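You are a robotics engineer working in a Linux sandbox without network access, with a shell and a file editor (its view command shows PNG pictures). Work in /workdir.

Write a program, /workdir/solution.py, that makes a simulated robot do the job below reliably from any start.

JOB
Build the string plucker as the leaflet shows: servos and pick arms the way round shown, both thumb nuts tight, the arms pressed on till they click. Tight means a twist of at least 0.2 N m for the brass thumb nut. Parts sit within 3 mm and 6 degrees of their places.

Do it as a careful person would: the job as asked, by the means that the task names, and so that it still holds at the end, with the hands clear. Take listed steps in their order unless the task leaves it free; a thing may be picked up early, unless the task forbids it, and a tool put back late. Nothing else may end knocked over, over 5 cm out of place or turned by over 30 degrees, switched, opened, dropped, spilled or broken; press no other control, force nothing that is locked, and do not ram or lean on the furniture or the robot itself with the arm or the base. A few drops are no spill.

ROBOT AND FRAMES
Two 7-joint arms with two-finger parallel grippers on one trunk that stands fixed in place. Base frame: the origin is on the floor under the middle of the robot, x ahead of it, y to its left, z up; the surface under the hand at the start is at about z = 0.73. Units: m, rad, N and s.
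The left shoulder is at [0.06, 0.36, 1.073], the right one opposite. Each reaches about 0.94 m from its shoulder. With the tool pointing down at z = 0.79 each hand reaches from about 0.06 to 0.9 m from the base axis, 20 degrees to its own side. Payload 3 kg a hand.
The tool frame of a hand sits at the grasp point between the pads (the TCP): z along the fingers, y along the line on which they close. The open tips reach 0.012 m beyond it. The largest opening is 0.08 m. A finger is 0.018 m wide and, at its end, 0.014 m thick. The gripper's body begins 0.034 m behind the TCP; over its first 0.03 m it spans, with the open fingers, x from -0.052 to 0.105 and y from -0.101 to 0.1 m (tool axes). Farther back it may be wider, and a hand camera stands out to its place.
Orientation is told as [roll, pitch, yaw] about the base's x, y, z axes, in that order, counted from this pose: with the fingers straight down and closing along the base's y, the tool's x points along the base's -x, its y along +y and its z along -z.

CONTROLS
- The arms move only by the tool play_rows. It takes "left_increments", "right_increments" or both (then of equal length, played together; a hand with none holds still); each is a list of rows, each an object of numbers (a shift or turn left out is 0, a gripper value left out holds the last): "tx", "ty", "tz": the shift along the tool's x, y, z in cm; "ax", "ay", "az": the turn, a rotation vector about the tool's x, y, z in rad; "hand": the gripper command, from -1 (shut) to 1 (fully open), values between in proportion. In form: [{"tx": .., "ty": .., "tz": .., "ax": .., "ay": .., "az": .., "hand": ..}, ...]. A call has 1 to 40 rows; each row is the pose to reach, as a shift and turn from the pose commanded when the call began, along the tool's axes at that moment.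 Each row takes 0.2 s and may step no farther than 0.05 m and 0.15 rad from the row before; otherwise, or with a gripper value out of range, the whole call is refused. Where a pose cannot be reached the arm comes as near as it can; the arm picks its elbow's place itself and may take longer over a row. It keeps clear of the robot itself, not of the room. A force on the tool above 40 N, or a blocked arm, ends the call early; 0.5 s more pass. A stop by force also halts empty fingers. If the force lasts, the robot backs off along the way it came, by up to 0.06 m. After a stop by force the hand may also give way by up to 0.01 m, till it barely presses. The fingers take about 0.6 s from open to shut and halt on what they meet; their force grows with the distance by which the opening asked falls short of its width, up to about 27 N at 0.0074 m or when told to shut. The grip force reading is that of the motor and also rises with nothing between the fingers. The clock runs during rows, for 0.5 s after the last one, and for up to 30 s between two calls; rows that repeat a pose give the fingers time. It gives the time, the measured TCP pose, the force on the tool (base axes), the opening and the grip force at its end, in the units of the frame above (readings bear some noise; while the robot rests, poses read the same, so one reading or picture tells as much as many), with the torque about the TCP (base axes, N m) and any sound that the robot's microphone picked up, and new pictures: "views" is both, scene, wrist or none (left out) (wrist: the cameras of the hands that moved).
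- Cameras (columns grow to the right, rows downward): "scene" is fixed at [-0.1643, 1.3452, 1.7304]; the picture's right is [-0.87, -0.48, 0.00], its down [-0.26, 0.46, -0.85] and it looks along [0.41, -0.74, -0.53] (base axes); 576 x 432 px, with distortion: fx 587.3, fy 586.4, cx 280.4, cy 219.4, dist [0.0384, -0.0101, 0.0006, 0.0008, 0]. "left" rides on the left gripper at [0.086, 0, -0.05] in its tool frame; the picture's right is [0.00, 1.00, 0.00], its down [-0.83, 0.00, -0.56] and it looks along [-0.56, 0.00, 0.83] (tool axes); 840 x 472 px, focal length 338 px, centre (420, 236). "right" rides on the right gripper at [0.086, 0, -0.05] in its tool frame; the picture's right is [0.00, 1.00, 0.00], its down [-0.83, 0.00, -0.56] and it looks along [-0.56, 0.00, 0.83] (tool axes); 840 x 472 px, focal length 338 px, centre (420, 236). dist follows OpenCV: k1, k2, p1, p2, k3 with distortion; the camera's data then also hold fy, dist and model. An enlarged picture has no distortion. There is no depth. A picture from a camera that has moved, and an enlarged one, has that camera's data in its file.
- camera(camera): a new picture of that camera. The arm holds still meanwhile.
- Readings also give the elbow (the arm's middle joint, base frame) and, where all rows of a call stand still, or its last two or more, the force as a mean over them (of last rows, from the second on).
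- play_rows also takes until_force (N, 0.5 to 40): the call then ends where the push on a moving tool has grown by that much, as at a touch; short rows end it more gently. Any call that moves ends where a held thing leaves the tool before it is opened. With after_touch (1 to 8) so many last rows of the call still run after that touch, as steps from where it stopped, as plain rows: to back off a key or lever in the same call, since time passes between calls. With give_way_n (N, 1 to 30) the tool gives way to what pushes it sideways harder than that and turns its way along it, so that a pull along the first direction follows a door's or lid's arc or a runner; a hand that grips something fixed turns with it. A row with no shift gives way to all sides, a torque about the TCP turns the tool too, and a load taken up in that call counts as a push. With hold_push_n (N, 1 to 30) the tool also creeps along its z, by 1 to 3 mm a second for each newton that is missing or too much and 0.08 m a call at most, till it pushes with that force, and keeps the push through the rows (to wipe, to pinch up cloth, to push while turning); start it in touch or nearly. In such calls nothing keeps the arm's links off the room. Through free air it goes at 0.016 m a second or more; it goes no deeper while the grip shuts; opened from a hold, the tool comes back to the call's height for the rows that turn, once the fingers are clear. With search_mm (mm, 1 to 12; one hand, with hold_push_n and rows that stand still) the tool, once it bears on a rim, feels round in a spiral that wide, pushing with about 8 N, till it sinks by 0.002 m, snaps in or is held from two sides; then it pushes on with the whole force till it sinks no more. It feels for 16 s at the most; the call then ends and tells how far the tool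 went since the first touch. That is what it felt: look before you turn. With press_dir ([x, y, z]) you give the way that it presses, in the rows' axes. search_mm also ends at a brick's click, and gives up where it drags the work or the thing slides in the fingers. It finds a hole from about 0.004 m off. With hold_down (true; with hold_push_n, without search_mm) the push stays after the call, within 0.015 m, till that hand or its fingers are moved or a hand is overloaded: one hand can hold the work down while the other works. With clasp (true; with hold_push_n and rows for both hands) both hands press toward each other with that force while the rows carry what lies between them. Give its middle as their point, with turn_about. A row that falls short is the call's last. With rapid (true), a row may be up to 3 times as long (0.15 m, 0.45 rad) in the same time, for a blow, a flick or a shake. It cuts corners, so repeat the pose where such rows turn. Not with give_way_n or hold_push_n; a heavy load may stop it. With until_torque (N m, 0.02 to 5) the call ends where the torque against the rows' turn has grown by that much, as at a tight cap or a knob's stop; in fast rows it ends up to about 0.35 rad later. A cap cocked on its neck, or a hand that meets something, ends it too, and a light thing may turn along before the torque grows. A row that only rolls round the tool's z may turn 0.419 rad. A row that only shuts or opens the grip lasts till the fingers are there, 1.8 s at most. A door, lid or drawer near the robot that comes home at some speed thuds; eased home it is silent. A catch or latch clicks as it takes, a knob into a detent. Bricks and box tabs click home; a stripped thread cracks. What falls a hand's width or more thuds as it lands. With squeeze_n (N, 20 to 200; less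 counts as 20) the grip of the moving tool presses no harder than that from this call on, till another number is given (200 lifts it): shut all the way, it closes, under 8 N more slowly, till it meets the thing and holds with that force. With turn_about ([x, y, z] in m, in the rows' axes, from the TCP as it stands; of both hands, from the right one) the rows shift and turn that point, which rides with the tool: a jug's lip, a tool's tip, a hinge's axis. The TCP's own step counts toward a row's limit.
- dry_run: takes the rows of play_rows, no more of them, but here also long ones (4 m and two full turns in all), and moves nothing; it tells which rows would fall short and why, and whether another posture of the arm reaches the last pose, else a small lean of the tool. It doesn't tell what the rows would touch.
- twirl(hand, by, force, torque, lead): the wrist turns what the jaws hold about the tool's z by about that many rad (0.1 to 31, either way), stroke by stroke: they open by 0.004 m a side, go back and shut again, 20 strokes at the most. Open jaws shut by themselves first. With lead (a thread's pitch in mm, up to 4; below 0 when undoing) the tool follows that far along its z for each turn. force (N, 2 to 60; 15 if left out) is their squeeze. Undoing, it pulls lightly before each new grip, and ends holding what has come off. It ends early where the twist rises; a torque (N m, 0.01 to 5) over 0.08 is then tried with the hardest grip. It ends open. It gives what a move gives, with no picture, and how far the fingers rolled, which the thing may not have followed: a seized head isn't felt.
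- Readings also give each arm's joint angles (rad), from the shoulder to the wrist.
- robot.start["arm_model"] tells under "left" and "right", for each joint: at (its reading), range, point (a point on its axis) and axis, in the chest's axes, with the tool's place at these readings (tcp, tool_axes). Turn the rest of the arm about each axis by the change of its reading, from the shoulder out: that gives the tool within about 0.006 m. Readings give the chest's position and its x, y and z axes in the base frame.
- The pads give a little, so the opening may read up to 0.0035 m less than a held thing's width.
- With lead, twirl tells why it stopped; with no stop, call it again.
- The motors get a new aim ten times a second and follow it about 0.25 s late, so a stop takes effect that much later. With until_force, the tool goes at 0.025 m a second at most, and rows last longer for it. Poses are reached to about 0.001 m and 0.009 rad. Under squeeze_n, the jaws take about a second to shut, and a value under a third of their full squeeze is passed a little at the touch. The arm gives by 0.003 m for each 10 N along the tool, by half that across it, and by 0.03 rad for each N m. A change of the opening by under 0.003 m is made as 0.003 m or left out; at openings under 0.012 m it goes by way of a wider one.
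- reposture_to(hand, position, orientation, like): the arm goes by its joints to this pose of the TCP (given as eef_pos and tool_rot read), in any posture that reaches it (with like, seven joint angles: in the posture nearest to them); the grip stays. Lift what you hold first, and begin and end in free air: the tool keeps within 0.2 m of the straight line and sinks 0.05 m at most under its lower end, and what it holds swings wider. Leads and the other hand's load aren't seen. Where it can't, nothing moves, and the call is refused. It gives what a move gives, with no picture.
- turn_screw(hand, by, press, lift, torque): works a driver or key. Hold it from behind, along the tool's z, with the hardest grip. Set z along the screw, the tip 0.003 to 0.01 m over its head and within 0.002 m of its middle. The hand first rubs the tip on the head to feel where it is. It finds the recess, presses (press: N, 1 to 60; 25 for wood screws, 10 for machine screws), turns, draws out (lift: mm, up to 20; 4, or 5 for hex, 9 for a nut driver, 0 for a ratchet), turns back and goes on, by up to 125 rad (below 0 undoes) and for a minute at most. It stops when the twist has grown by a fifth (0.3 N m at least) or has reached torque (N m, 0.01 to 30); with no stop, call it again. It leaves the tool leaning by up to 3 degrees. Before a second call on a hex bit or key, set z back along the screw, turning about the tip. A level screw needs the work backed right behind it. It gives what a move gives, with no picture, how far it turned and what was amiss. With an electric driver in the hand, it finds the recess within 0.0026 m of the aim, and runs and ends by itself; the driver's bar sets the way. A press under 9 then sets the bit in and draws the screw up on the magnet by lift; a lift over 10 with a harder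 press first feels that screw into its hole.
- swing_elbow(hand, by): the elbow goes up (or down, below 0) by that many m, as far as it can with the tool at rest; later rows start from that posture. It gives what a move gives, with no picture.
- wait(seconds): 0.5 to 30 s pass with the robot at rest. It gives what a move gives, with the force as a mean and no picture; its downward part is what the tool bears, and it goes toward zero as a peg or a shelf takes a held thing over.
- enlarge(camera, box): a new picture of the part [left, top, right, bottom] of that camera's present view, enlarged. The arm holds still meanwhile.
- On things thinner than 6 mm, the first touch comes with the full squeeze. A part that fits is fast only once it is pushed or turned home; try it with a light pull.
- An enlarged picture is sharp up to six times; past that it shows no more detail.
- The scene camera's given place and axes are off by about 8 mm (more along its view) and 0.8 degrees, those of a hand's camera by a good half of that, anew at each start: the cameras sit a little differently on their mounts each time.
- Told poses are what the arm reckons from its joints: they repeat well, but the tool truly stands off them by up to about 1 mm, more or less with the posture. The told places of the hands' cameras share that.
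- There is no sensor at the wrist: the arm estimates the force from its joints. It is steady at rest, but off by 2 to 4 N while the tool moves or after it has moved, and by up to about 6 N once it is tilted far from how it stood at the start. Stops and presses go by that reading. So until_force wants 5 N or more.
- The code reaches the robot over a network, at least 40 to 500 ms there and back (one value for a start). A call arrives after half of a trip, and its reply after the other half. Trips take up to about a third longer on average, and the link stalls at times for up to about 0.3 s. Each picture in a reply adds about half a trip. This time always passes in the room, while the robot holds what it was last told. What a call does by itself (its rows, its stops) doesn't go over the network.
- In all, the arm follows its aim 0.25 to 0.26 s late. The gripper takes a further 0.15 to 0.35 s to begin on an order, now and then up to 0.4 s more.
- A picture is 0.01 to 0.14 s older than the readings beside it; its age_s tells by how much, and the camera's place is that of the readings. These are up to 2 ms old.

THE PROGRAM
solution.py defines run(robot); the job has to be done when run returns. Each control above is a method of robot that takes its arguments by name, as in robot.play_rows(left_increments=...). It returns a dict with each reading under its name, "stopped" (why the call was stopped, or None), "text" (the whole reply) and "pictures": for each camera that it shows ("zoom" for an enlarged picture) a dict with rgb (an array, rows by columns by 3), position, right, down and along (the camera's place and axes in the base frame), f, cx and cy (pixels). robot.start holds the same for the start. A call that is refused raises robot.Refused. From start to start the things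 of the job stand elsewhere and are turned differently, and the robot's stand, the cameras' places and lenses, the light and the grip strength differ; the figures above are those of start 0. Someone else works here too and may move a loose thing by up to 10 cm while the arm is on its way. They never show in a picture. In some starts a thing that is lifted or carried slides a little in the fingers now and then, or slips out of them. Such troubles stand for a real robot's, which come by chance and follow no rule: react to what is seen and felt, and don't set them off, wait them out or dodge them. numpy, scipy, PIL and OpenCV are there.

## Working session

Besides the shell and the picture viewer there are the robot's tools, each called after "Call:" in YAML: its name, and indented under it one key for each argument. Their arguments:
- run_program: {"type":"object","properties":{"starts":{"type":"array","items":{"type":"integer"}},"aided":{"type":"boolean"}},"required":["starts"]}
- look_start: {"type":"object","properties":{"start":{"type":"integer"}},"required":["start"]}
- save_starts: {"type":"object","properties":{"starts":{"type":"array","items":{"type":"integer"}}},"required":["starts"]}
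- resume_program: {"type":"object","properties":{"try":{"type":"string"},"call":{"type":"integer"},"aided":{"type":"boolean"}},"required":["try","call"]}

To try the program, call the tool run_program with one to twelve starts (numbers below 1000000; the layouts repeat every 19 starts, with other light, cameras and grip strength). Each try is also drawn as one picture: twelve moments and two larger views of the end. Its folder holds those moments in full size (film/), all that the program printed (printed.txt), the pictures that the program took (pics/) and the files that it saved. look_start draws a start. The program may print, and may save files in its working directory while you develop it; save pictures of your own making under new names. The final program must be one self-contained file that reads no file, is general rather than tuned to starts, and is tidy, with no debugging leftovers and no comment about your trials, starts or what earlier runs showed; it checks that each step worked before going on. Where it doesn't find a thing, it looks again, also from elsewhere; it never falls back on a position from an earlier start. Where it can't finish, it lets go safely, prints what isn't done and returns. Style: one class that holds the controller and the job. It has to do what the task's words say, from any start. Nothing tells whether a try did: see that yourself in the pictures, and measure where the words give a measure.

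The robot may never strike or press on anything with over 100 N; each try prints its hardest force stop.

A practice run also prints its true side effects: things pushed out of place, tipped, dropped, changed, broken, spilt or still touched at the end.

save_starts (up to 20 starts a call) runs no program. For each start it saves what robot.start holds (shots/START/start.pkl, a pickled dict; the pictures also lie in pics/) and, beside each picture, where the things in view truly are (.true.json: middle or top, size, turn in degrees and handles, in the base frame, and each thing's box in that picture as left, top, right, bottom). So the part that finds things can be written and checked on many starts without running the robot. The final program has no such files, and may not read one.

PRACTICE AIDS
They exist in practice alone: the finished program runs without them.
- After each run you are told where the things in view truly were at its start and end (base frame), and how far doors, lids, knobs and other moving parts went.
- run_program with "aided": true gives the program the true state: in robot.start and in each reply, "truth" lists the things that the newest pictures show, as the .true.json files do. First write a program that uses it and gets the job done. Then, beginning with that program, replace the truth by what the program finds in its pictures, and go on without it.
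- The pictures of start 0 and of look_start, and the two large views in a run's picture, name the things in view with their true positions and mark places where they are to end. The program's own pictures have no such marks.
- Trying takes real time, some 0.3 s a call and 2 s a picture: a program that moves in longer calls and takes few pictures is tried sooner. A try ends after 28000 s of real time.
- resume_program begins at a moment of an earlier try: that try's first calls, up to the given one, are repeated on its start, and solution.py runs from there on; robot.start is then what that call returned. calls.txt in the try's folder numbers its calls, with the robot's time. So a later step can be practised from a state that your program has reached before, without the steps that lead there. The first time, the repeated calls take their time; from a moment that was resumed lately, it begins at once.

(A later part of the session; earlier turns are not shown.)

```bash
cd /workdir && ls && wc -l p?.py dev.py && cat p1.py
```

```text
_extra.py
base.py
build.sh
cal9.pkl
cal9b.pkl
dev.py
e1.py
e2.py
e3.py
e4.py
e5.py
e6.py
ed.py
k0.npy
lg.sh
m1.py
m2.py
m3.py
m4.py
m5.py
meas.py
off.py
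p1.py
p2.py
p3.py
p4.py
p5.py
p6.py
pfit.py
pics
resume.py
runs
s0.py
s1.py
shots
solution.py
start0
sv.py
t1.py
t2.py
t3.py
t4.py
t5.py
t6.py
t7.py
t8.py
t9.py
tools_mont.py
v
vw.py
  400 p1.py
  113 p2.py
  153 p3.py
  210 p4.py
  195 p5.py
  190 p6.py
   63 dev.py
 1324 total
"""Builds the string plucker: six servos, the clamp plate, two thumb nuts, six pick arms.

Lengths are in mm and poses are 4 x 4 matrices in the base frame. Every thing has a model, which is
found in the hand cameras' pictures by its colours and then fitted to its edges.
"""
from itertools import combinations, product
from types import SimpleNamespace

import cv2
import numpy as np
from numpy.linalg import inv, norm
from scipy import ndimage
from scipy.optimize import least_squares
from scipy.spatial import ConvexHull, KDTree
from scipy.spatial.transform import Rotation

HANDS = {"left": 1, "right": -1}
TABLE = 730.0
UP = np.array([0.0, 0.0, 1.0])
# Hue, its leeway (both in degrees) and the least saturation.
HUES = {"red": (0, 10, 0.33), "orange": (22, 12, 0.33), "gold": (47, 13, 0.36), "green": (132, 22, 0.22),
        "blue": (217, 15, 0.28)}

# The frame's own axes: origin on the block's top amid the pockets, x toward its long end.
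POCKETS = [(66.0 * i, 10.5 * i + 31.5 * j) for j in (0.5, -0.5) for i in (-1, 0, 1)]
STUDS = (-112.0, 140.0)
BLOCK = 25.0
PITCH = 1.0
TIGHT = 0.2


# ---------------------------------------------------------------- poses

def shift(x=0.0, y=0.0, z=0.0):
    pose = np.eye(4)
    pose[:3, 3] = x, y, z
    return pose


def turn(x=0.0, y=0.0, z=0.0):
    pose = np.eye(4)
    pose[:3, :3] = cv2.Rodrigues(np.array([x, y, z], float))[0]
    return pose


def from_vector(vector):
    return shift(*vector[:3]) @ turn(*vector[3:])


def to_vector(pose):
    return np.r_[pose[:3, 3], Rotation.from_matrix(pose[:3, :3]).as_rotvec()]


def carry(pose, points):
    return points @ pose[:3, :3].T + pose[:3, 3]


def unit(vectors):
    return vectors / np.maximum(norm(vectors, axis=-1, keepdims=True), 1e-9)


def wrap(angle):
    return (angle + np.pi) % (2 * np.pi) - np.pi


def headings(count):
    return [turn(z=2 * np.pi * k / count) for k in range(count)]


# ---------------------------------------------------------------- models

def oblong(x, y, length, width, z, radius=0.01):
    angles = np.add.outer(np.arange(4), np.linspace(0, 1, 4)).ravel() * np.pi / 2
    corners = np.repeat([(1, 1), (-1, 1), (-1, -1), (1, -1)], 4, axis=0) * [length / 2 - radius, width / 2 - radius]
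    return np.c_[corners + radius * np.c_[np.cos(angles), np.sin(angles)] + [x, y], np.full(16, z)]


def circle(x, radius, z, sides=24):
    angles = np.arange(sides) * 2 * np.pi / sides
    return np.c_[x + radius * np.cos(angles), radius * np.sin(angles), np.full(sides, z)]


def slab(x, y, length, width, bottom, top, radius=0.01, bevel=0.0):
    steps = [(bevel, 0), (0.3 * bevel, 0.3 * bevel), (0, bevel)] if bevel else [(0, 0)]
    return np.concatenate([oblong(x, y, length - 2 * inset, width - 2 * inset, z, max(radius - inset, 0.01))
                           for inset, rise in steps for z in (bottom + rise, top - rise)])


def lathe(x, *profile, sides=24):
    return np.concatenate([circle(x, radius, z, sides) for radius, z in profile])


def faces(solid):
    return np.unique(ConvexHull(solid).equations.round(4), axis=0)


def make_model(solids, loops=(), colour=None, paints=(), holes=(), pitch=0.7):
    """Convex solids, and loops of edges on their faces; its skin is kept as coloured points, too."""
    corners = np.concatenate(solids)
    axes = [np.linspace(low + 0.2, high - 0.2, int((high - low) / pitch) + 2)
            for low, high in zip(corners.min(0), corners.max(0))]
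    grid = np.stack(np.meshgrid(*axes, [1.0], indexing="ij"), -1)[:, :, :, 0].astype(np.float32)

    def within(group):
        return np.any([(grid @ faces(solid).T.astype(np.float32) < 0).all(-1) for solid in group], axis=0)

    filled = within(solids) & ~within(holes)
    skin = filled & ~ndimage.binary_erosion(filled)
    colours = np.full(filled.shape, colour or "", "U6")
    for name, solid in paints:
        colours[within([solid])] = name
    points = grid[skin][:, :3].astype(float)
    sparse = np.concatenate([corners, points])
    sparse = sparse[np.unique((sparse / 2.5).round(), axis=0, return_index=True)[1]]
    return SimpleNamespace(solids=solids, faces=[faces(solid) for solid in solids], loops=loops, pitch=pitch,
                           skin=points, colours=colours[skin], cloud=sparse, middle=points.mean(0))


def frame_model():
    solids = [slab(2, 0, 188, 80, -16.1, 0, 4), slab(14, -3, 286.2, 98.1, -22, -16.1, 6)]
    for x in STUDS:
        solids += [lathe(x, (6.9, -16.1), (6.9, 2.6), sides=6), lathe(x, (3, 2.6), (3, 19.6), (2, 20.6))]
    loops = [oblong(x, y, 32.8, 16.8, 0) for x, y in POCKETS]
    return make_model(solids, loops + [oblong(2, 0, 188, 80, 0, 4), oblong(14, -3, 286.2, 98.1, -16.1, 6)], pitch=3)


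def plate_model():
    solids = [slab(2, 0, 192, 78, 0, 3.5, 4), slab(14, 0, 278, 28, 0.1, 3.4, 11)]
    solids += [slab(x, 0, 8, 48, 2, 12.8, 0.8, 0.8) for x in (-33, 33)]
    loops = [oblong(x, y, 33.6, 17.6, 3.5) for x, y in POCKETS] + [circle(x, 3.5, 3.5) for x in STUDS]
    return make_model(solids, loops, "red", holes=[slab(x, y, 33.6, 17.6, -1, 5) for x, y in POCKETS], pitch=1.6)


def servo_model():
    band, shaft = slab(0, 0, 32.25, 16.25, 7.2, 14.8, 0.8), lathe(8, (2.92, 33), (2.92, 36.2), (1.64, 38))
    solids = [slab(0, 0, 32, 16, 0, 30, 1, 1), slab(0, 0, 43, 15, 16, 18.5, 0.4), band,
              lathe(8, (6.5, 29), (6.5, 32.3), (5.8, 33)), shaft]
    loops = [oblong(-7.5, 0, 16, 10, 30.05), oblong(0, 0, 32.25, 16.25, 14.8, 0.8)]
    return make_model(solids, loops, "dark", [("blue", band), ("blue", slab(-7.5, 0, 16, 10, 29, 31)), ("gold", shaft)])


def nut_model():
    solids = [lathe(0, (9, 0), (9, 5)), lathe(0, (12.8, 5), (12.8, 14.8))]
    return make_model(solids, [circle(0, 3, 14.8)], "gold", [("", lathe(0, (3, -1), (3, 16)))])


def arm_model(colour):
    profile = [(7.4, 6), (8.4, 9.6), (4.9, 19.65), (1.07, 25.75)]
    blade = np.array([(22.9 + side * half, y, z) for half, z in profile for side in (-1, 1) for y in (-0.7, 0.7)])
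    solids = [lathe(0, (7, 0), (7, 12.2), (6.2, 13)), slab(15.5, 0, 31, 8, 0, 6, 0.8, 0.8), blade]
    return make_model(solids, [circle(0, 6.2, 13)], colour, [("", blade)])


def leaflet_model():
    """It leans back by 30 degrees; the origin is the middle of its foot."""
    lean = turn(y=-np.pi / 3)
    panels = [oblong(73.5 + 133 * row, 135.4 * column, 133, 135.4, 0.2) for row in (0, 1) for column in (-1, 0, 1)]
    sheet = carry(lean, oblong(154, 0, 308, 423, 0))
    return make_model([np.r_[sheet, sheet + [14, 0, 0]]], [carry(lean, panel) for panel in panels], pitch=9)


def finger_model():
    """The finger on the tool's +y side when shut, a little larger than it is."""
    return make_model([slab(0, 7, 19.5, 15.5, -6.5, 12.3),
                       np.r_[oblong(0, 11, 20, 11, -5), oblong(0, 21, 23, 13, -24), oblong(0, 21, 24, 13, -40)]],
                      pitch=3)


MODELS = {"frame": frame_model(), "plate": plate_model(), "servo": servo_model(), "nut": nut_model(),
          "green": arm_model("green"), "orange": arm_model("orange"), "leaflet": leaflet_model(),
          "finger": finger_model()}
ARMS = ("green", "orange")
APART = {"plate": 70}
KEY_COLOURS = {"plate": "red", "servo": "blue", "nut": "gold", "green": "green", "orange": "orange"}


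# ---------------------------------------------------------------- pictures

def project(view, points):
    local = (points - view.pose[:3, 3]) @ view.pose[:3, :3]
    return local[..., :2] / np.maximum(local[..., 2:], 1.0) * view.focal + view.centre


def meet_plane(view, pixels, point, normal=UP):
    """Where the rays of these pixels meet the plane through that point."""
    flat = (np.asarray(pixels) - view.centre) / view.focal
    rays = flat @ view.pose[:3, :2].T + view.pose[:3, 2]
    return view.pose[:3, 3] + rays * ((point - view.pose[:3, 3]) @ normal / (rays @ normal))[..., None]


def in_picture(view, points, border=4):
    pixels = project(view, points)
    return ((pixels > border) & (pixels < np.array(view.image.shape[1::-1]) - 1 - border)).all(-1)


def hidden(view, points, bodies):
    """Which of the points lie behind one of the bodies, given as (kind, pose), or behind the fingers."""
    result = np.zeros(len(points), bool)
    for kind, pose in list(bodies) + view.fingers:
        local, eye = carry(inv(pose), points), carry(inv(pose), view.pose[:3, 3])
        for solid, planes in zip(MODELS[kind].solids, MODELS[kind].faces):
            middle = solid.mean(0)
            near = norm(np.cross(unit(local - eye), middle - eye), axis=1) < norm(solid - middle, axis=1).max()
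            near &= ~result
            height = local[near] @ planes[:, :3].T + planes[:, 3] + 0.05
            rate = (eye - local[near]) @ planes[:, :3].T
            crossing = -height / np.where(abs(rate) < 1e-9, 1e-9, rate)
            result[near] = (np.where(rate < 0, crossing, 0).max(1, initial=0)
                            < np.where(rate >= 0, crossing, 1).min(1, initial=1))
    return result


def outline(view, bodies, step, blockers=()):
    """Points on the edges that the bodies show to this view, and the edges' directions."""
    eye, rings = view.pose[:3, 3], []
    for kind, pose in bodies:
        for solid in MODELS[kind].solids:
            corners = carry(pose, solid)
            axis = unit(unit(corners - eye).mean(0))
            across = unit(np.cross(axis, [0.3, 0.5, 0.1]))
            local = (corners - eye) @ np.c_[across, np.cross(axis, across), axis]
            flat = (1000 * local[:, :2] / local[:, 2:]).astype(np.float32)
            rings.append(corners[cv2.convexHull(flat, returnPoints=False)[:, 0]])
        if pose[:3, 2] @ unit(eye - pose[:3, 3]) > 0.15:
            rings += [carry(pose, loop) for loop in MODELS[kind].loops]
    starts = np.concatenate(rings)
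    spans = np.concatenate([np.roll(ring, -1, 0) - ring for ring in rings])
    ends = np.cumsum(norm(spans, axis=1))
    along = np.arange(step / 2, ends[-1], step)
    index = np.searchsorted(ends, along)
    directions = unit(spans[index])
    points = starts[index] + spans[index] - directions * (ends[index] - along)[:, None]
    shown = ~hidden(view, points, list(bodies) + list(blockers))
    return points[shown], directions[shown]


def edges_near(view, points, directions, reach):
    """For each point: the way across its edge, its pixel size, and the offsets and strengths of edges seen there."""
    across = unit(np.cross(directions, points - view.pose[:3, 3]))
    pixels = project(view, points)
    along = unit(project(view, points + 0.1 * directions) - pixels)
    normal = along[:, ::-1] * [1, -1]
    gain = ((project(view, points + 0.1 * across) - pixels) * normal).sum(1) / 0.1
    normal, size = normal * np.sign(gain)[:, None], 1 / abs(gain)
    steps = np.arange(-np.ceil(reach / np.median(size)) - 3, np.ceil(reach / np.median(size)) + 3.5)
    line = pixels[:, None] + normal[:, None] * steps[:, None]
    profile = np.mean([cv2.remap(view.image, (line + side * along[:, None]).astype(np.float32), None,
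                                 cv2.INTER_LINEAR, borderMode=cv2.BORDER_REPLICATE) for side in (-2, -1, 0, 1, 2)], 0)
    slope = norm(profile[:, 2:] - profile[:, :-2], axis=2)
    before, peak, after = slope[:, :-2], slope[:, 1:-1], slope[:, 2:]
    offsets = steps[2:-2] + np.clip(0.5 * (before - after) / np.minimum(before - 2 * peak + after, -1e-6), -1, 1)
    contrast = peak / np.sqrt(profile[:, 2:-2].mean(2) + 10)
    strengths = np.where((peak > before) & (peak >= after) & (contrast > 0.35), contrast**2 / (contrast**2 + 4), 0)
    return across, size, offsets * size[:, None], strengths


def fit_edges(views, edges_of, pivot, spread, reach):
    """The small motion that lays edges on those of the pictures, the share of them that agree, and its certainty.

    edges_of(view, motion) gives the edges; spread is how far the motion may go along and about the pivot's axes.
    """
    vector, prior = np.zeros(6), np.diag(np.asarray(spread, float) ** -2)
    score, information = 0.0, prior
    for width in np.geomspace(reach / 2, 0.15, 5):
        motion, origin, found = pivot @ from_vector(vector) @ inv(pivot), vector.copy(), []
        for view in views:
            points, directions = edges_of(view, motion)
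            shown = in_picture(view, points)
            if shown.sum() >= 12:
                across, size, offsets, strengths = edges_near(view, points[shown], directions[shown], 2.5 * width)
                across, levers = across @ pivot[:3, :3], carry(inv(pivot), points[shown]) - vector[:3]
                found.append((np.c_[across, np.cross(levers, across)], size, offsets, strengths))
        if not found:
            return np.eye(4), 0.0, prior
        for _ in range(6):
            information, pull, agree = prior.copy(), -prior @ vector, []
            for jacobian, size, offsets, strengths in found:
                misses = offsets - (jacobian @ (vector - origin))[:, None]
                slack = np.hypot(width, 0.6 * size)
                weights = strengths * np.exp(-0.5 * (misses / slack[:, None]) ** 2)
                mass = weights.sum(1) + 1e-9
                trust = mass / (mass + 0.08) / (0.3 * slack + 0.7 * size + 0.15) ** 2
                information += jacobian.T @ (jacobian * trust[:, None])
                pull += jacobian.T @ (trust * (weights * misses).sum(1) / mass)
                agree.append(((strengths > 0.06) & (abs(misses) < np.hypot(0.35, 0.8 * size)[:, None])).any(1))
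            vector = vector + np.linalg.solve(information, pull)
        score = np.concatenate(agree).mean()
    return pivot @ from_vector(vector) @ inv(pivot), score, information


def fit_bodies(views, bodies, blockers, pivot, spread, reach):
    """fit_edges for bodies that move as one."""
    def edges_of(view, motion):
        step = max(MODELS[bodies[0][0]].pitch / 3, 3 * norm(pivot[:3, 3] - view.pose[:3, 3]) / view.focal)
        return outline(view, [(kind, motion @ pose) for kind, pose in bodies], step, blockers)

    return fit_edges(views, edges_of, pivot, spread, reach)


def colour_map(view, name):
    """How surely each pixel has this colour, from 0 to 1."""
    if name not in view.maps:
        hue, saturation, value = cv2.split(cv2.cvtColor((view.image + 3) / view.white, cv2.COLOR_RGB2HSV))
        if name == "dark":
            size = int(0.05 * view.focal) | 1
            ground = cv2.morphologyEx(cv2.blur(value, (4, 4))[::4, ::4], cv2.MORPH_CLOSE, np.ones((size, size)))
            ground = cv2.resize(ground, value.shape[::-1])
            view.maps[name] = np.clip((0.75 - value / ground) / 0.25, 0, 1) * (1 - colour_map(view, "blue"))
        else:
            middle, leeway, least = HUES[name]
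            off = abs((hue - middle + 180) % 360 - 180)
            view.maps[name] = np.clip((leeway - off) / 5 + 0.5, 0, 1) * np.clip(1.5 * saturation / least - 1, 0, 1)
    return view.maps[name]


def match_colours(view, kind, poses, reach, normal=UP, blockers=None):
    """Slides each pose along the plane to where the model's colours fit best; (score, pose), the best first."""
    model = MODELS[kind]
    middle = carry(poses[0], model.middle)
    axis = unit(middle - view.pose[:3, 3])
    across = unit(np.cross(view.pose[:3, 1], axis))
    cell = 1.5 * model.pitch
    half, spare = int(1.3 * norm(model.skin - model.middle, axis=1).max() / cell) + 4, int(reach / cell)
    facing = SimpleNamespace(pose=view.pose.copy(), focal=norm(middle - view.pose[:3, 3]) / cell, centre=half)
    facing.pose[:3, :3] = np.c_[across, np.cross(axis, across), axis]
    ticks = np.arange(-spare, 2 * half + spare + 1)
    source = project(view, meet_plane(facing, np.stack(np.meshgrid(ticks, ticks), -1), middle, axis))
    names, labels = np.unique(model.colours, return_inverse=True)
    maps = {label: cv2.remap(colour_map(view, name), source.astype(np.float32), None, cv2.INTER_LINEAR)
            for label, name in enumerate(names) if name}
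    results = []
    for pose in poses:
        points = carry(pose, model.skin)
        order = np.argsort(-points @ axis)
        columns, rows = np.clip(project(facing, points[order]).round().astype(int), 0, 2 * half).T
        front = np.full((2 * half + 1,) * 2, -1)
        front[rows, columns] = order
        body = front >= 0
        around = cv2.dilate(body.astype(np.float32), np.ones((7, 7)))
        if blockers is not None:
            around[body] = in_picture(view, points[front[body]], 0) & ~hidden(view, points[front[body]], blockers)
        total, weight = 0.0, 1e-9
        for label, seen in maps.items():
            patch = (body & (labels[front] == label)) * around
            area = patch.sum() + 1
            total = total + cv2.matchTemplate(seen, 1.7 * patch - 0.7 * around, cv2.TM_CCORR) / area**0.5
            weight += area**0.5
        _, score, _, place = cv2.minMaxLoc(total / weight)
        centre = carry(pose, model.middle)
        moved = meet_plane(facing, project(facing, centre) + place - spare, centre, normal)
        results.append((score, shift(*(moved - centre)) @ pose))
    return sorted(results, key=lambda result: -result[0])


def colour_spots(view, kind, height):
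    """The places, at that height, of the patches that have this kind's colour."""
    mask = (colour_map(view, KEY_COLOURS[kind]) > 0.5).astype(np.uint8)
    _, _, stats, centres = cv2.connectedComponentsWithStats(cv2.morphologyEx(mask, cv2.MORPH_CLOSE, np.ones((3, 3))))
    least, most = (1500, 25000) if kind == "plate" else (25, 1500)
    spots = []
    for index in 1 + np.argsort(-stats[1:, cv2.CC_STAT_AREA]):
        spot = meet_plane(view, centres[index], height * UP)
        depth = (spot - view.pose[:3, 3]) @ view.pose[:3, 2]
        area = stats[index, cv2.CC_STAT_AREA] * (depth / view.focal) ** 2
        if 0 < depth < 600 and least < area < most and all(norm(spot - other) > 14 for other in spots):
            spots.append(spot)
    return spots


def edge_maps(view):
    """For eight directions: how clearly an edge of that direction passes near each pixel."""
    if "edges" not in view.maps:
        grey = cv2.GaussianBlur(np.sqrt(view.image.mean(2) + 10), (0, 0), 0.8)
        dx, dy = cv2.Sobel(grey, cv2.CV_32F, 1, 0), cv2.Sobel(grey, cv2.CV_32F, 0, 1)
        power = dx**2 + dy**2
        strength, angle = power / (power + 0.3 + 8 * np.median(power)), np.arctan2(dx, -dy)
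        maps = np.array([cv2.dilate(strength * np.cos(angle - k * np.pi / 8) ** 16, np.ones((5, 5))) for k in range(8)])
        view.maps["edges"] = np.pad(ndimage.uniform_filter(maps, (1, 3, 3))[:, 1:-1, 1:-1], ((0, 0), (1, 1), (1, 1)))
    return view.maps["edges"]


def match_edges(view, bodies, motions, reach, step):
    """Slides each motion of the bodies over the table to where their edges fit best; (score, motion), best first."""
    ticks = np.arange(-reach, reach + 1, 5.0)
    slides = np.array(list(product(ticks, ticks, [0.0])))
    maps, results = edge_maps(view), []
    _, height, width = maps.shape
    lens = view.pose[:3, :3] @ [[view.focal, 0, 0], [0, view.focal, 0], [*view.centre + 0.5, 1]]
    for motion in motions:
        points, directions = outline(view, [(kind, motion @ pose) for kind, pose in bodies], step)
        dx, dy = (project(view, points + directions) - project(view, points)).T
        layers = (np.arctan2(dy, dx) * 8 / np.pi).round().astype(np.int32) % 8
        u, v, w = np.float32((points - view.pose[:3, 3]) @ lens).T[:, :, None] + np.float32(slides @ lens).T[:, None]
        w = np.maximum(w, 1)
        rows, columns = np.clip(v / w, 0, height - 1).astype(np.int32), np.clip(u / w, 0, width - 1).astype(np.int32)
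        votes = maps.take((layers[:, None] * height + rows) * width + columns).sum(0)
        results.append((votes.max() / max(len(points), 1), shift(*slides[votes.argmax()]) @ motion))
    return sorted(results, key=lambda result: -result[0])
```

```bash
cd /workdir && cat p2.py p3.py
```

```text
# ---------------------------------------------------------------- the robot's shape and reach

DOWN = np.diag([-1.0, 1.0, -1.0, 1.0])
CAMERA = shift(86.2, 0, -50.4) @ turn(y=-np.arcsin(0.562)) @ turn(z=np.pi / 2)
UPPER_ARM, FOREARM, FOREARM_BEND, WRIST_OFFSET, HAND_LENGTH = 326.6, 392.8, 0.21, 88.0, 207.0
# Edges of the +y fingertip that the hand's camera sees; y counts from the pad's face.
TIP_EDGES = np.array([[(-8.7, 2, -5.2), (-8.7, 7.5, -5.2)], [(8.7, 2, -5.15), (8.7, 8, -5.15)],
                      [(8.7, 9.45, -4), (8.7, 9.45, 8)], [(8.2, 2.5, 10.45), (8.2, 13, 10.45)],
                      [(8.7, 14.35, -4), (8.7, 14.35, 8)]])


def tool_pose(x, y, z, yaw=0.0, tilt=0.0):
    """Fingers down; a positive tilt leans the hand away from its camera's side."""
    return shift(x, y, z) @ turn(z=yaw) @ turn(y=tilt) @ DOWN


def shoulder(hand):
    return np.array([60.0, 360.0 * HANDS[hand], 1073.0])


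def lean_and_yaw(hand, tool):
    """The tool's lean as a rotation vector, its yaw within the wrist's range, and how far that is from mid-range."""
    axis = np.cross(-UP, tool[:3, 2])
    lean = unit(axis) * np.arctan2(norm(axis), -tool[2, 2])
    level = turn(*-lean) @ tool @ DOWN
    outward = tool[:3, 3] - HAND_LENGTH * tool[:3, 2] - shoulder(hand)
    middle = np.arctan2(outward[1], outward[0]) - HANDS[hand] * np.pi / 4
    twist = wrap(np.arctan2(level[1, 0], level[0, 0]) - middle)
    return lean, middle + twist, twist


def strain(hand, tool):
    """How near the arm comes to its limits at this pose: 0 at ease, infinite beyond them."""
    wrist = tool[:3, 3] - HAND_LENGTH * tool[:3, 2] - shoulder(hand)
    wrist -= WRIST_OFFSET * unit(wrist - tool[:3, 2] * (wrist @ tool[:3, 2]))
    span, twist = norm(wrist), abs(lean_and_yaw(hand, tool)[2])
    spare, beyond = UPPER_ARM + FOREARM - span, -HANDS[hand] * tool[1, 3]
    if spare < 2 or span < 230 or twist > 2.7 or beyond > 230:
        return np.inf
    outward = unit(wrist * [1, 1, 0])
    forearm = (np.arccos(-wrist[2] / span) - FOREARM_BEND
               - np.arccos((FOREARM**2 + span**2 - UPPER_ARM**2) / (2 * FOREARM * span)))
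    bend = forearm - np.arctan2(tool[:3, 2] @ outward, -tool[2, 2]) - 0.4 * abs(tool[:3, 2] @ np.cross(UP, outward))
    if bend < 0.1:
        return np.inf
    return max(0, 1 - spare / 40) ** 2 * 4 + max(0, twist - 2.1) * 3 + max(0, beyond) / 150


def between(hand, start, end, step=45.0, swing=0.13):
    """Poses from start to end that ease in and out; the wrist turns the way round that its range allows."""
    first, last = (np.r_[pose[:3, 3], np.hstack(lean_and_yaw(hand, pose)[:2])] for pose in (start, end))
    way = last - first
    count = int(1.3 * max(norm(way[:3]) / step, norm(way[3:]) / swing)) + 1
    shares = np.arange(1, count + 1) / count
    states = first + np.outer(shares - 0.25 * np.sin(2 * np.pi * shares) / (2 * np.pi), way)
    return [from_vector(state[:6]) @ turn(z=state[6]) @ DOWN for state in states]


def hand_boxes(opening):
    """Low and high corners, in the tool's axes, of boxes that enclose the hand; the two fingertips come first."""
    finger = np.array([[(-9, 0, -6), (9, 14.2, 12)], [(-10.5, 6, -15), (10.5, 21, -6)],
                       [(-11.5, 9, -34), (11.5, 27, -15)]]) + [0, opening / 2, 0]
    fingers = [np.sort(box * [1, side, 1], axis=0) for box in finger for side in (1, -1)]
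    return np.array(fingers + [[(-20, -102, -100), (20, 102, -34)], [(-52, -18, -80), (-20, 18, -42)],
                               [(72, -14, -68), (92, 14, -35)], [(20, -14, -80), (105, 14, -48)],
                               [(-65, -95, -280), (65, 95, -95)]])


def clearance(tool, boxes, cloud):
    """The least distance, up to 25 mm, from the boxes to the cloud's points."""
    local = carry(inv(tool), cloud)
    local = local[((local > boxes[:, 0].min(0) - 25) & (local < boxes[:, 1].max(0) + 25)).all(1)]
    gaps = np.maximum(np.maximum(boxes[:, :1] - local, local - boxes[:, 1:]), 0)
    return np.sqrt((gaps**2).sum(2).min(initial=25.0**2))


def lowest(tool, boxes):
    return tool[2, 3] + (boxes * tool[2, :3]).min(1).sum(1).min()


def grasps(yaws, width, tips, x=0.0, backs=(0,), drop=None, cost=0.0):
    """Tool poses in a part's axes, with the fingertips at that height and the jaws closing on that width.

    backs are shifts toward the side that the hand leans to; drop, for grasps that a part can be mounted with,
    is how far over its seat the fingers have to let it go.
    """
    found = []
    for yaw, back, tilt in product(np.radians(yaws), backs, (0, 0.2, -0.2, 0.35, -0.4, 0.45, 0.55, -0.6, 0.65, 0.8)):
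        height = tips + 3 + 9 * np.cos(tilt) + 5.7 * abs(np.sin(tilt))
        pose = shift(x) @ turn(z=yaw) @ tool_pose(2 * np.sin(tilt) - back * np.sign(tilt), 0, height, 0, tilt)
        if abs(tilt) > 0.3 or not back:
            found.append(SimpleNamespace(pose=pose, width=width, tilt=tilt, drop=drop,
                                         cost=cost + 4 * abs(tilt) + 1.5 * back / max(*backs, 1)))
    return found


GRASPS = {"servo": grasps((90, 270), 32, 20.3, drop=0) + grasps((0, 180), 16, 18, backs=(0, 6)),
          "plate": (grasps((90, 270), 74, 5, backs=(0, 7, 14), drop=8.5)
                    + [grasp for x in (-33, 33) for grasp in grasps((90, 270), 8, 5, x, (0, 7, 14), 11.5, 2)
                       + grasps((0, 180), 48, 5, x, drop=0, cost=3)]),
          "nut": grasps(range(0, 360, 20), 26, 6, drop=0)}
GRASPS["green"] = GRASPS["orange"] = (grasps((0, 180), 14, 2.5, backs=(0, 2), drop=0)
                                      + grasps((90, 270), 38, 1.5, 12, (0, 2), cost=1)
                                      + grasps((25, 50, 130, 155, 205, 230, 310, 335), 14, 7, cost=1))

# Where the parts belong, in the frame's axes and in the leaflet's order.
SEATS = [("servo", shift(x, y, -15.8)) for x, y in POCKETS] + [("plate", shift(z=2.7))]
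SEATS += [("nut", shift(x, 0, 6.2)) for x in STUDS]
SEATS += [("green" if index < 3 else "orange", shift(x + 8, y, 17.2)) for index, (x, y) in enumerate(POCKETS)]
# How far above its seat a part first meets the assembly.
ENTRY = {"servo": 16.0, "plate": 19.5, "nut": 14.5, "green": 5.0, "orange": 5.0}


class Plucker:
    """The controller and the job."""

    # Hand, then x, y, z, yaw and tilt of the tool: two rounds of places to look at the table from.
    VIEWPOINTS = ([("left", 550, 240, 1030, 0, 0.45), ("left", 720, 240, 1030, 0, 0.3),
                   ("left", 620, 0, 1050, 0, 0.35), ("right", 660, 0, 1030, 0, -0.3),
                   ("right", 720, -240, 1030, 0, 0.3), ("right", 550, -240, 1030, 0, 0.45)],
                  [("right", 600, -380, 1000, -0.3, 0.35), ("right", 750, -350, 1000, 0, 0.1),
                   ("right", 740, -110, 1000, 0, 0.15), ("right", 540, -90, 1000, 0.2, 0.4),
                   ("left", 540, 90, 1000, -0.2, 0.4), ("left", 740, 110, 1000, 0, 0.15),
                   ("left", 750, 350, 1000, 0, 0.1), ("left", 600, 380, 1000, 0.3, 0.35)])

    def __init__(self, robot):
        self.robot = robot
        self.reply = robot.start
        self.bias = {hand: np.zeros(6) for hand in HANDS}
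        self.mount = {hand: CAMERA for hand in HANDS}
        self.white = {}
        self.frame = None
        self.leaflet = None
        self.loose = []
        self.built = []
        self.held = None
        self.hand = "left"
        self.flaws = []

    # ------------------------------------------------------------ moving

    def tool(self, hand):
        """The tool's pose; its readings are brought into line with the place that its camera reports."""
        pose = np.eye(4)
        pose[:3, :3] = Rotation.from_euler("xyz", self.reply[f"{hand}_tool_rot"]).as_matrix()
        place = 1000 * np.array(self.reply[f"{hand}_eef_pos"])
        return shift(*place) @ from_vector(self.bias[hand]) @ pose @ DOWN

    def opening(self, hand):
        return 1000 * self.reply[f"{hand}_opening"]

    def play(self, hand, rows, **options):
        """Plays the rows and tells whether they ran to their end."""
        self.reply = self.robot.play_rows(**{f"{hand}_increments": rows}, **options)
        return not self.reply["stopped"] and "out of reach" not in self.reply["text"]

    def follow(self, hand, poses, opening=None, **options):
        for first in range(0, len(poses), 40):
            back = inv(self.tool(hand))
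            steps = [to_vector(back @ pose) / [10, 10, 10, 1, 1, 1] for pose in poses[first:first + 40]]
            rows = [dict(zip(("tx", "ty", "tz", "ax", "ay", "az"), step.tolist())) for step in steps]
            if opening is not None:
                rows[-1 if len(rows) < 4 else -4]["hand"] = min(opening / 40 - 1, 1.0)
            if not self.play(hand, rows, **options):
                return False
        return True

    def move(self, hand, target, step=20.0, **options):
        return self.follow(hand, between(hand, self.tool(hand), target, step), **options)

    def settle(self, hand, target, within=0.4, lever=40.0, tries=3):
        """Repeats a move until the tool is there; lever is the length that its turn is weighed with."""
        for _ in range(tries):
            miss = to_vector(inv(self.tool(hand)) @ target)
            if max(norm(miss[:3]), lever * norm(miss[3:])) < within:
                return
            self.move(hand, target)

    def grip(self, hand, opening):
        self.play(hand, [{"hand": min(opening / 40 - 1, 1.0)}] * 2)

    def bodies(self, without=None):
        """All that is known to stand on the table, as (kind, pose)."""
        bodies = [(part.kind, part.pose) for part in self.loose if part is not without]
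        if self.leaflet is not None:
            bodies.append(("leaflet", self.leaflet))
        return bodies + (self.assembly() if self.frame is not None else [])

    def assembly(self):
        return [("frame", self.frame)] + [(kind, self.frame @ seat) for kind, seat in self.built]

    def obstacles(self, without=None):
        clouds = [carry(pose, MODELS[kind].cloud) for kind, pose in self.bodies(without)]
        return np.concatenate(clouds + [np.empty((0, 3))])

    def go(self, hand, target, opening=None):
        """Goes up, across and down, as high as it takes for the hand and its load to clear everything."""
        start, cloud = self.tool(hand), self.obstacles()
        boxes = hand_boxes(max(self.opening(hand), opening or 0))
        boxes[0, 0, 1] = boxes[1, 0, 1]
        if self.held and self.held.hand == hand:
            load = carry(self.held.pose, MODELS[self.held.kind].cloud)
            boxes = np.r_[boxes, [[load.min(0), load.max(0)]]]
        for height in np.arange(min(start[2, 3], target[2, 3], 1050), 1070, 12):
            rise, fall = (shift(z=max(0, height - pose[2, 3])) @ pose for pose in (start, target))
            if all(clearance(pose, boxes, cloud) > 12 and lowest(pose, boxes) > TABLE + 15
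                   for pose in between(hand, rise, fall, 20.0)):
                break
        legs = [(start, rise, 20.0), (rise, fall, 35.0 if self.held else 45.0), (fall, target, 20.0)]
        poses = [pose for a, b, step in legs if not np.allclose(a, b) for pose in between(hand, a, b, step) + [b]]
        if not self.follow(hand, poses, opening):
            raise RuntimeError(f"the {hand} hand was held up: {self.reply['stopped'] or 'out of reach'}")

    def park(self, hand):
        target = tool_pose(380, 430 * HANDS[hand], 1020)
        if norm((self.tool(hand) - target)[:3, 3]) > 20:
            self.go(hand, target)

    def travel(self, hand, target, opening=None):
        self.park("left" if hand == "right" else "right")
        self.hand = hand
        self.go(hand, target, opening)

    # ------------------------------------------------------------ seeing

    def make_view(self, hand, picture):
        told = shift(*1000 * np.array(picture["position"]))
        told[:3, :3] = Rotation.from_matrix(np.c_[picture["right"], picture["down"], picture["along"]]).as_matrix()
        tool = told @ inv(CAMERA)
        self.bias[hand] = np.zeros(6)
        read = self.tool(hand)
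        self.bias[hand] = np.r_[tool[:3, 3] - read[:3, 3], to_vector(tool @ inv(read))[3:]]
        image = cv2.GaussianBlur(np.asarray(picture["rgb"], np.float32), (0, 0), 0.7)
        if hand not in self.white:
            pixels = image[::4, ::4].reshape(-1, 3) + 3
            self.white[hand] = np.median(pixels / pixels.mean(1, keepdims=True), axis=0)
        fingers = [("finger", tool @ side @ shift(y=self.opening(hand) / 2)) for side in headings(2)]
        return SimpleNamespace(hand=hand, tool=tool, pose=tool @ self.mount[hand], focal=picture["f"], image=image,
                               centre=np.array([picture["cx"], picture["cy"]]) - 0.5, white=self.white[hand],
                               fingers=fingers, opening=self.opening(hand), maps={})

    def look(self, hand):
        self.play(hand, [{}], views="wrist")
        return self.make_view(hand, self.reply["pictures"][hand])

    def look_closer(self, view, point, zoom):
        """An enlarged view of the point, from where the camera that took the given view is now."""
        hand = view.hand
        self.play(hand, [{}])
        whole = SimpleNamespace(**{**vars(view), "pose": self.tool(hand) @ self.mount[hand]})
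        size = np.array(view.image.shape[1::-1])
        half = size / zoom / 2
        centre = np.clip(project(whole, point), half, size - half)
        box = [int(edge) for edge in np.r_[centre - half, centre + half]]
        return self.make_view(hand, self.robot.enlarge(camera=hand, box=box)["pictures"]["zoom"])

    def viewpoints(self, hand, point, height=130.0):
        """Tool poses that have the point in the middle of the picture, the easiest first."""
        cloud, found = self.obstacles(), []
        for heading, back in product(headings(12), (20, 70, 140, 220)):
            tool = shift(*point) @ heading @ tool_pose(-back, 0, height + back / 3, 0, -max(0, back - 70) / 500)
            cost = strain(hand, tool) + back / 50 + abs(to_vector(heading)[5]) / 4
            if cost < np.inf and clearance(tool, hand_boxes(80), cloud) > 20:
                found.append((cost, tool))
        return sorted(found, key=lambda entry: entry[0])
```

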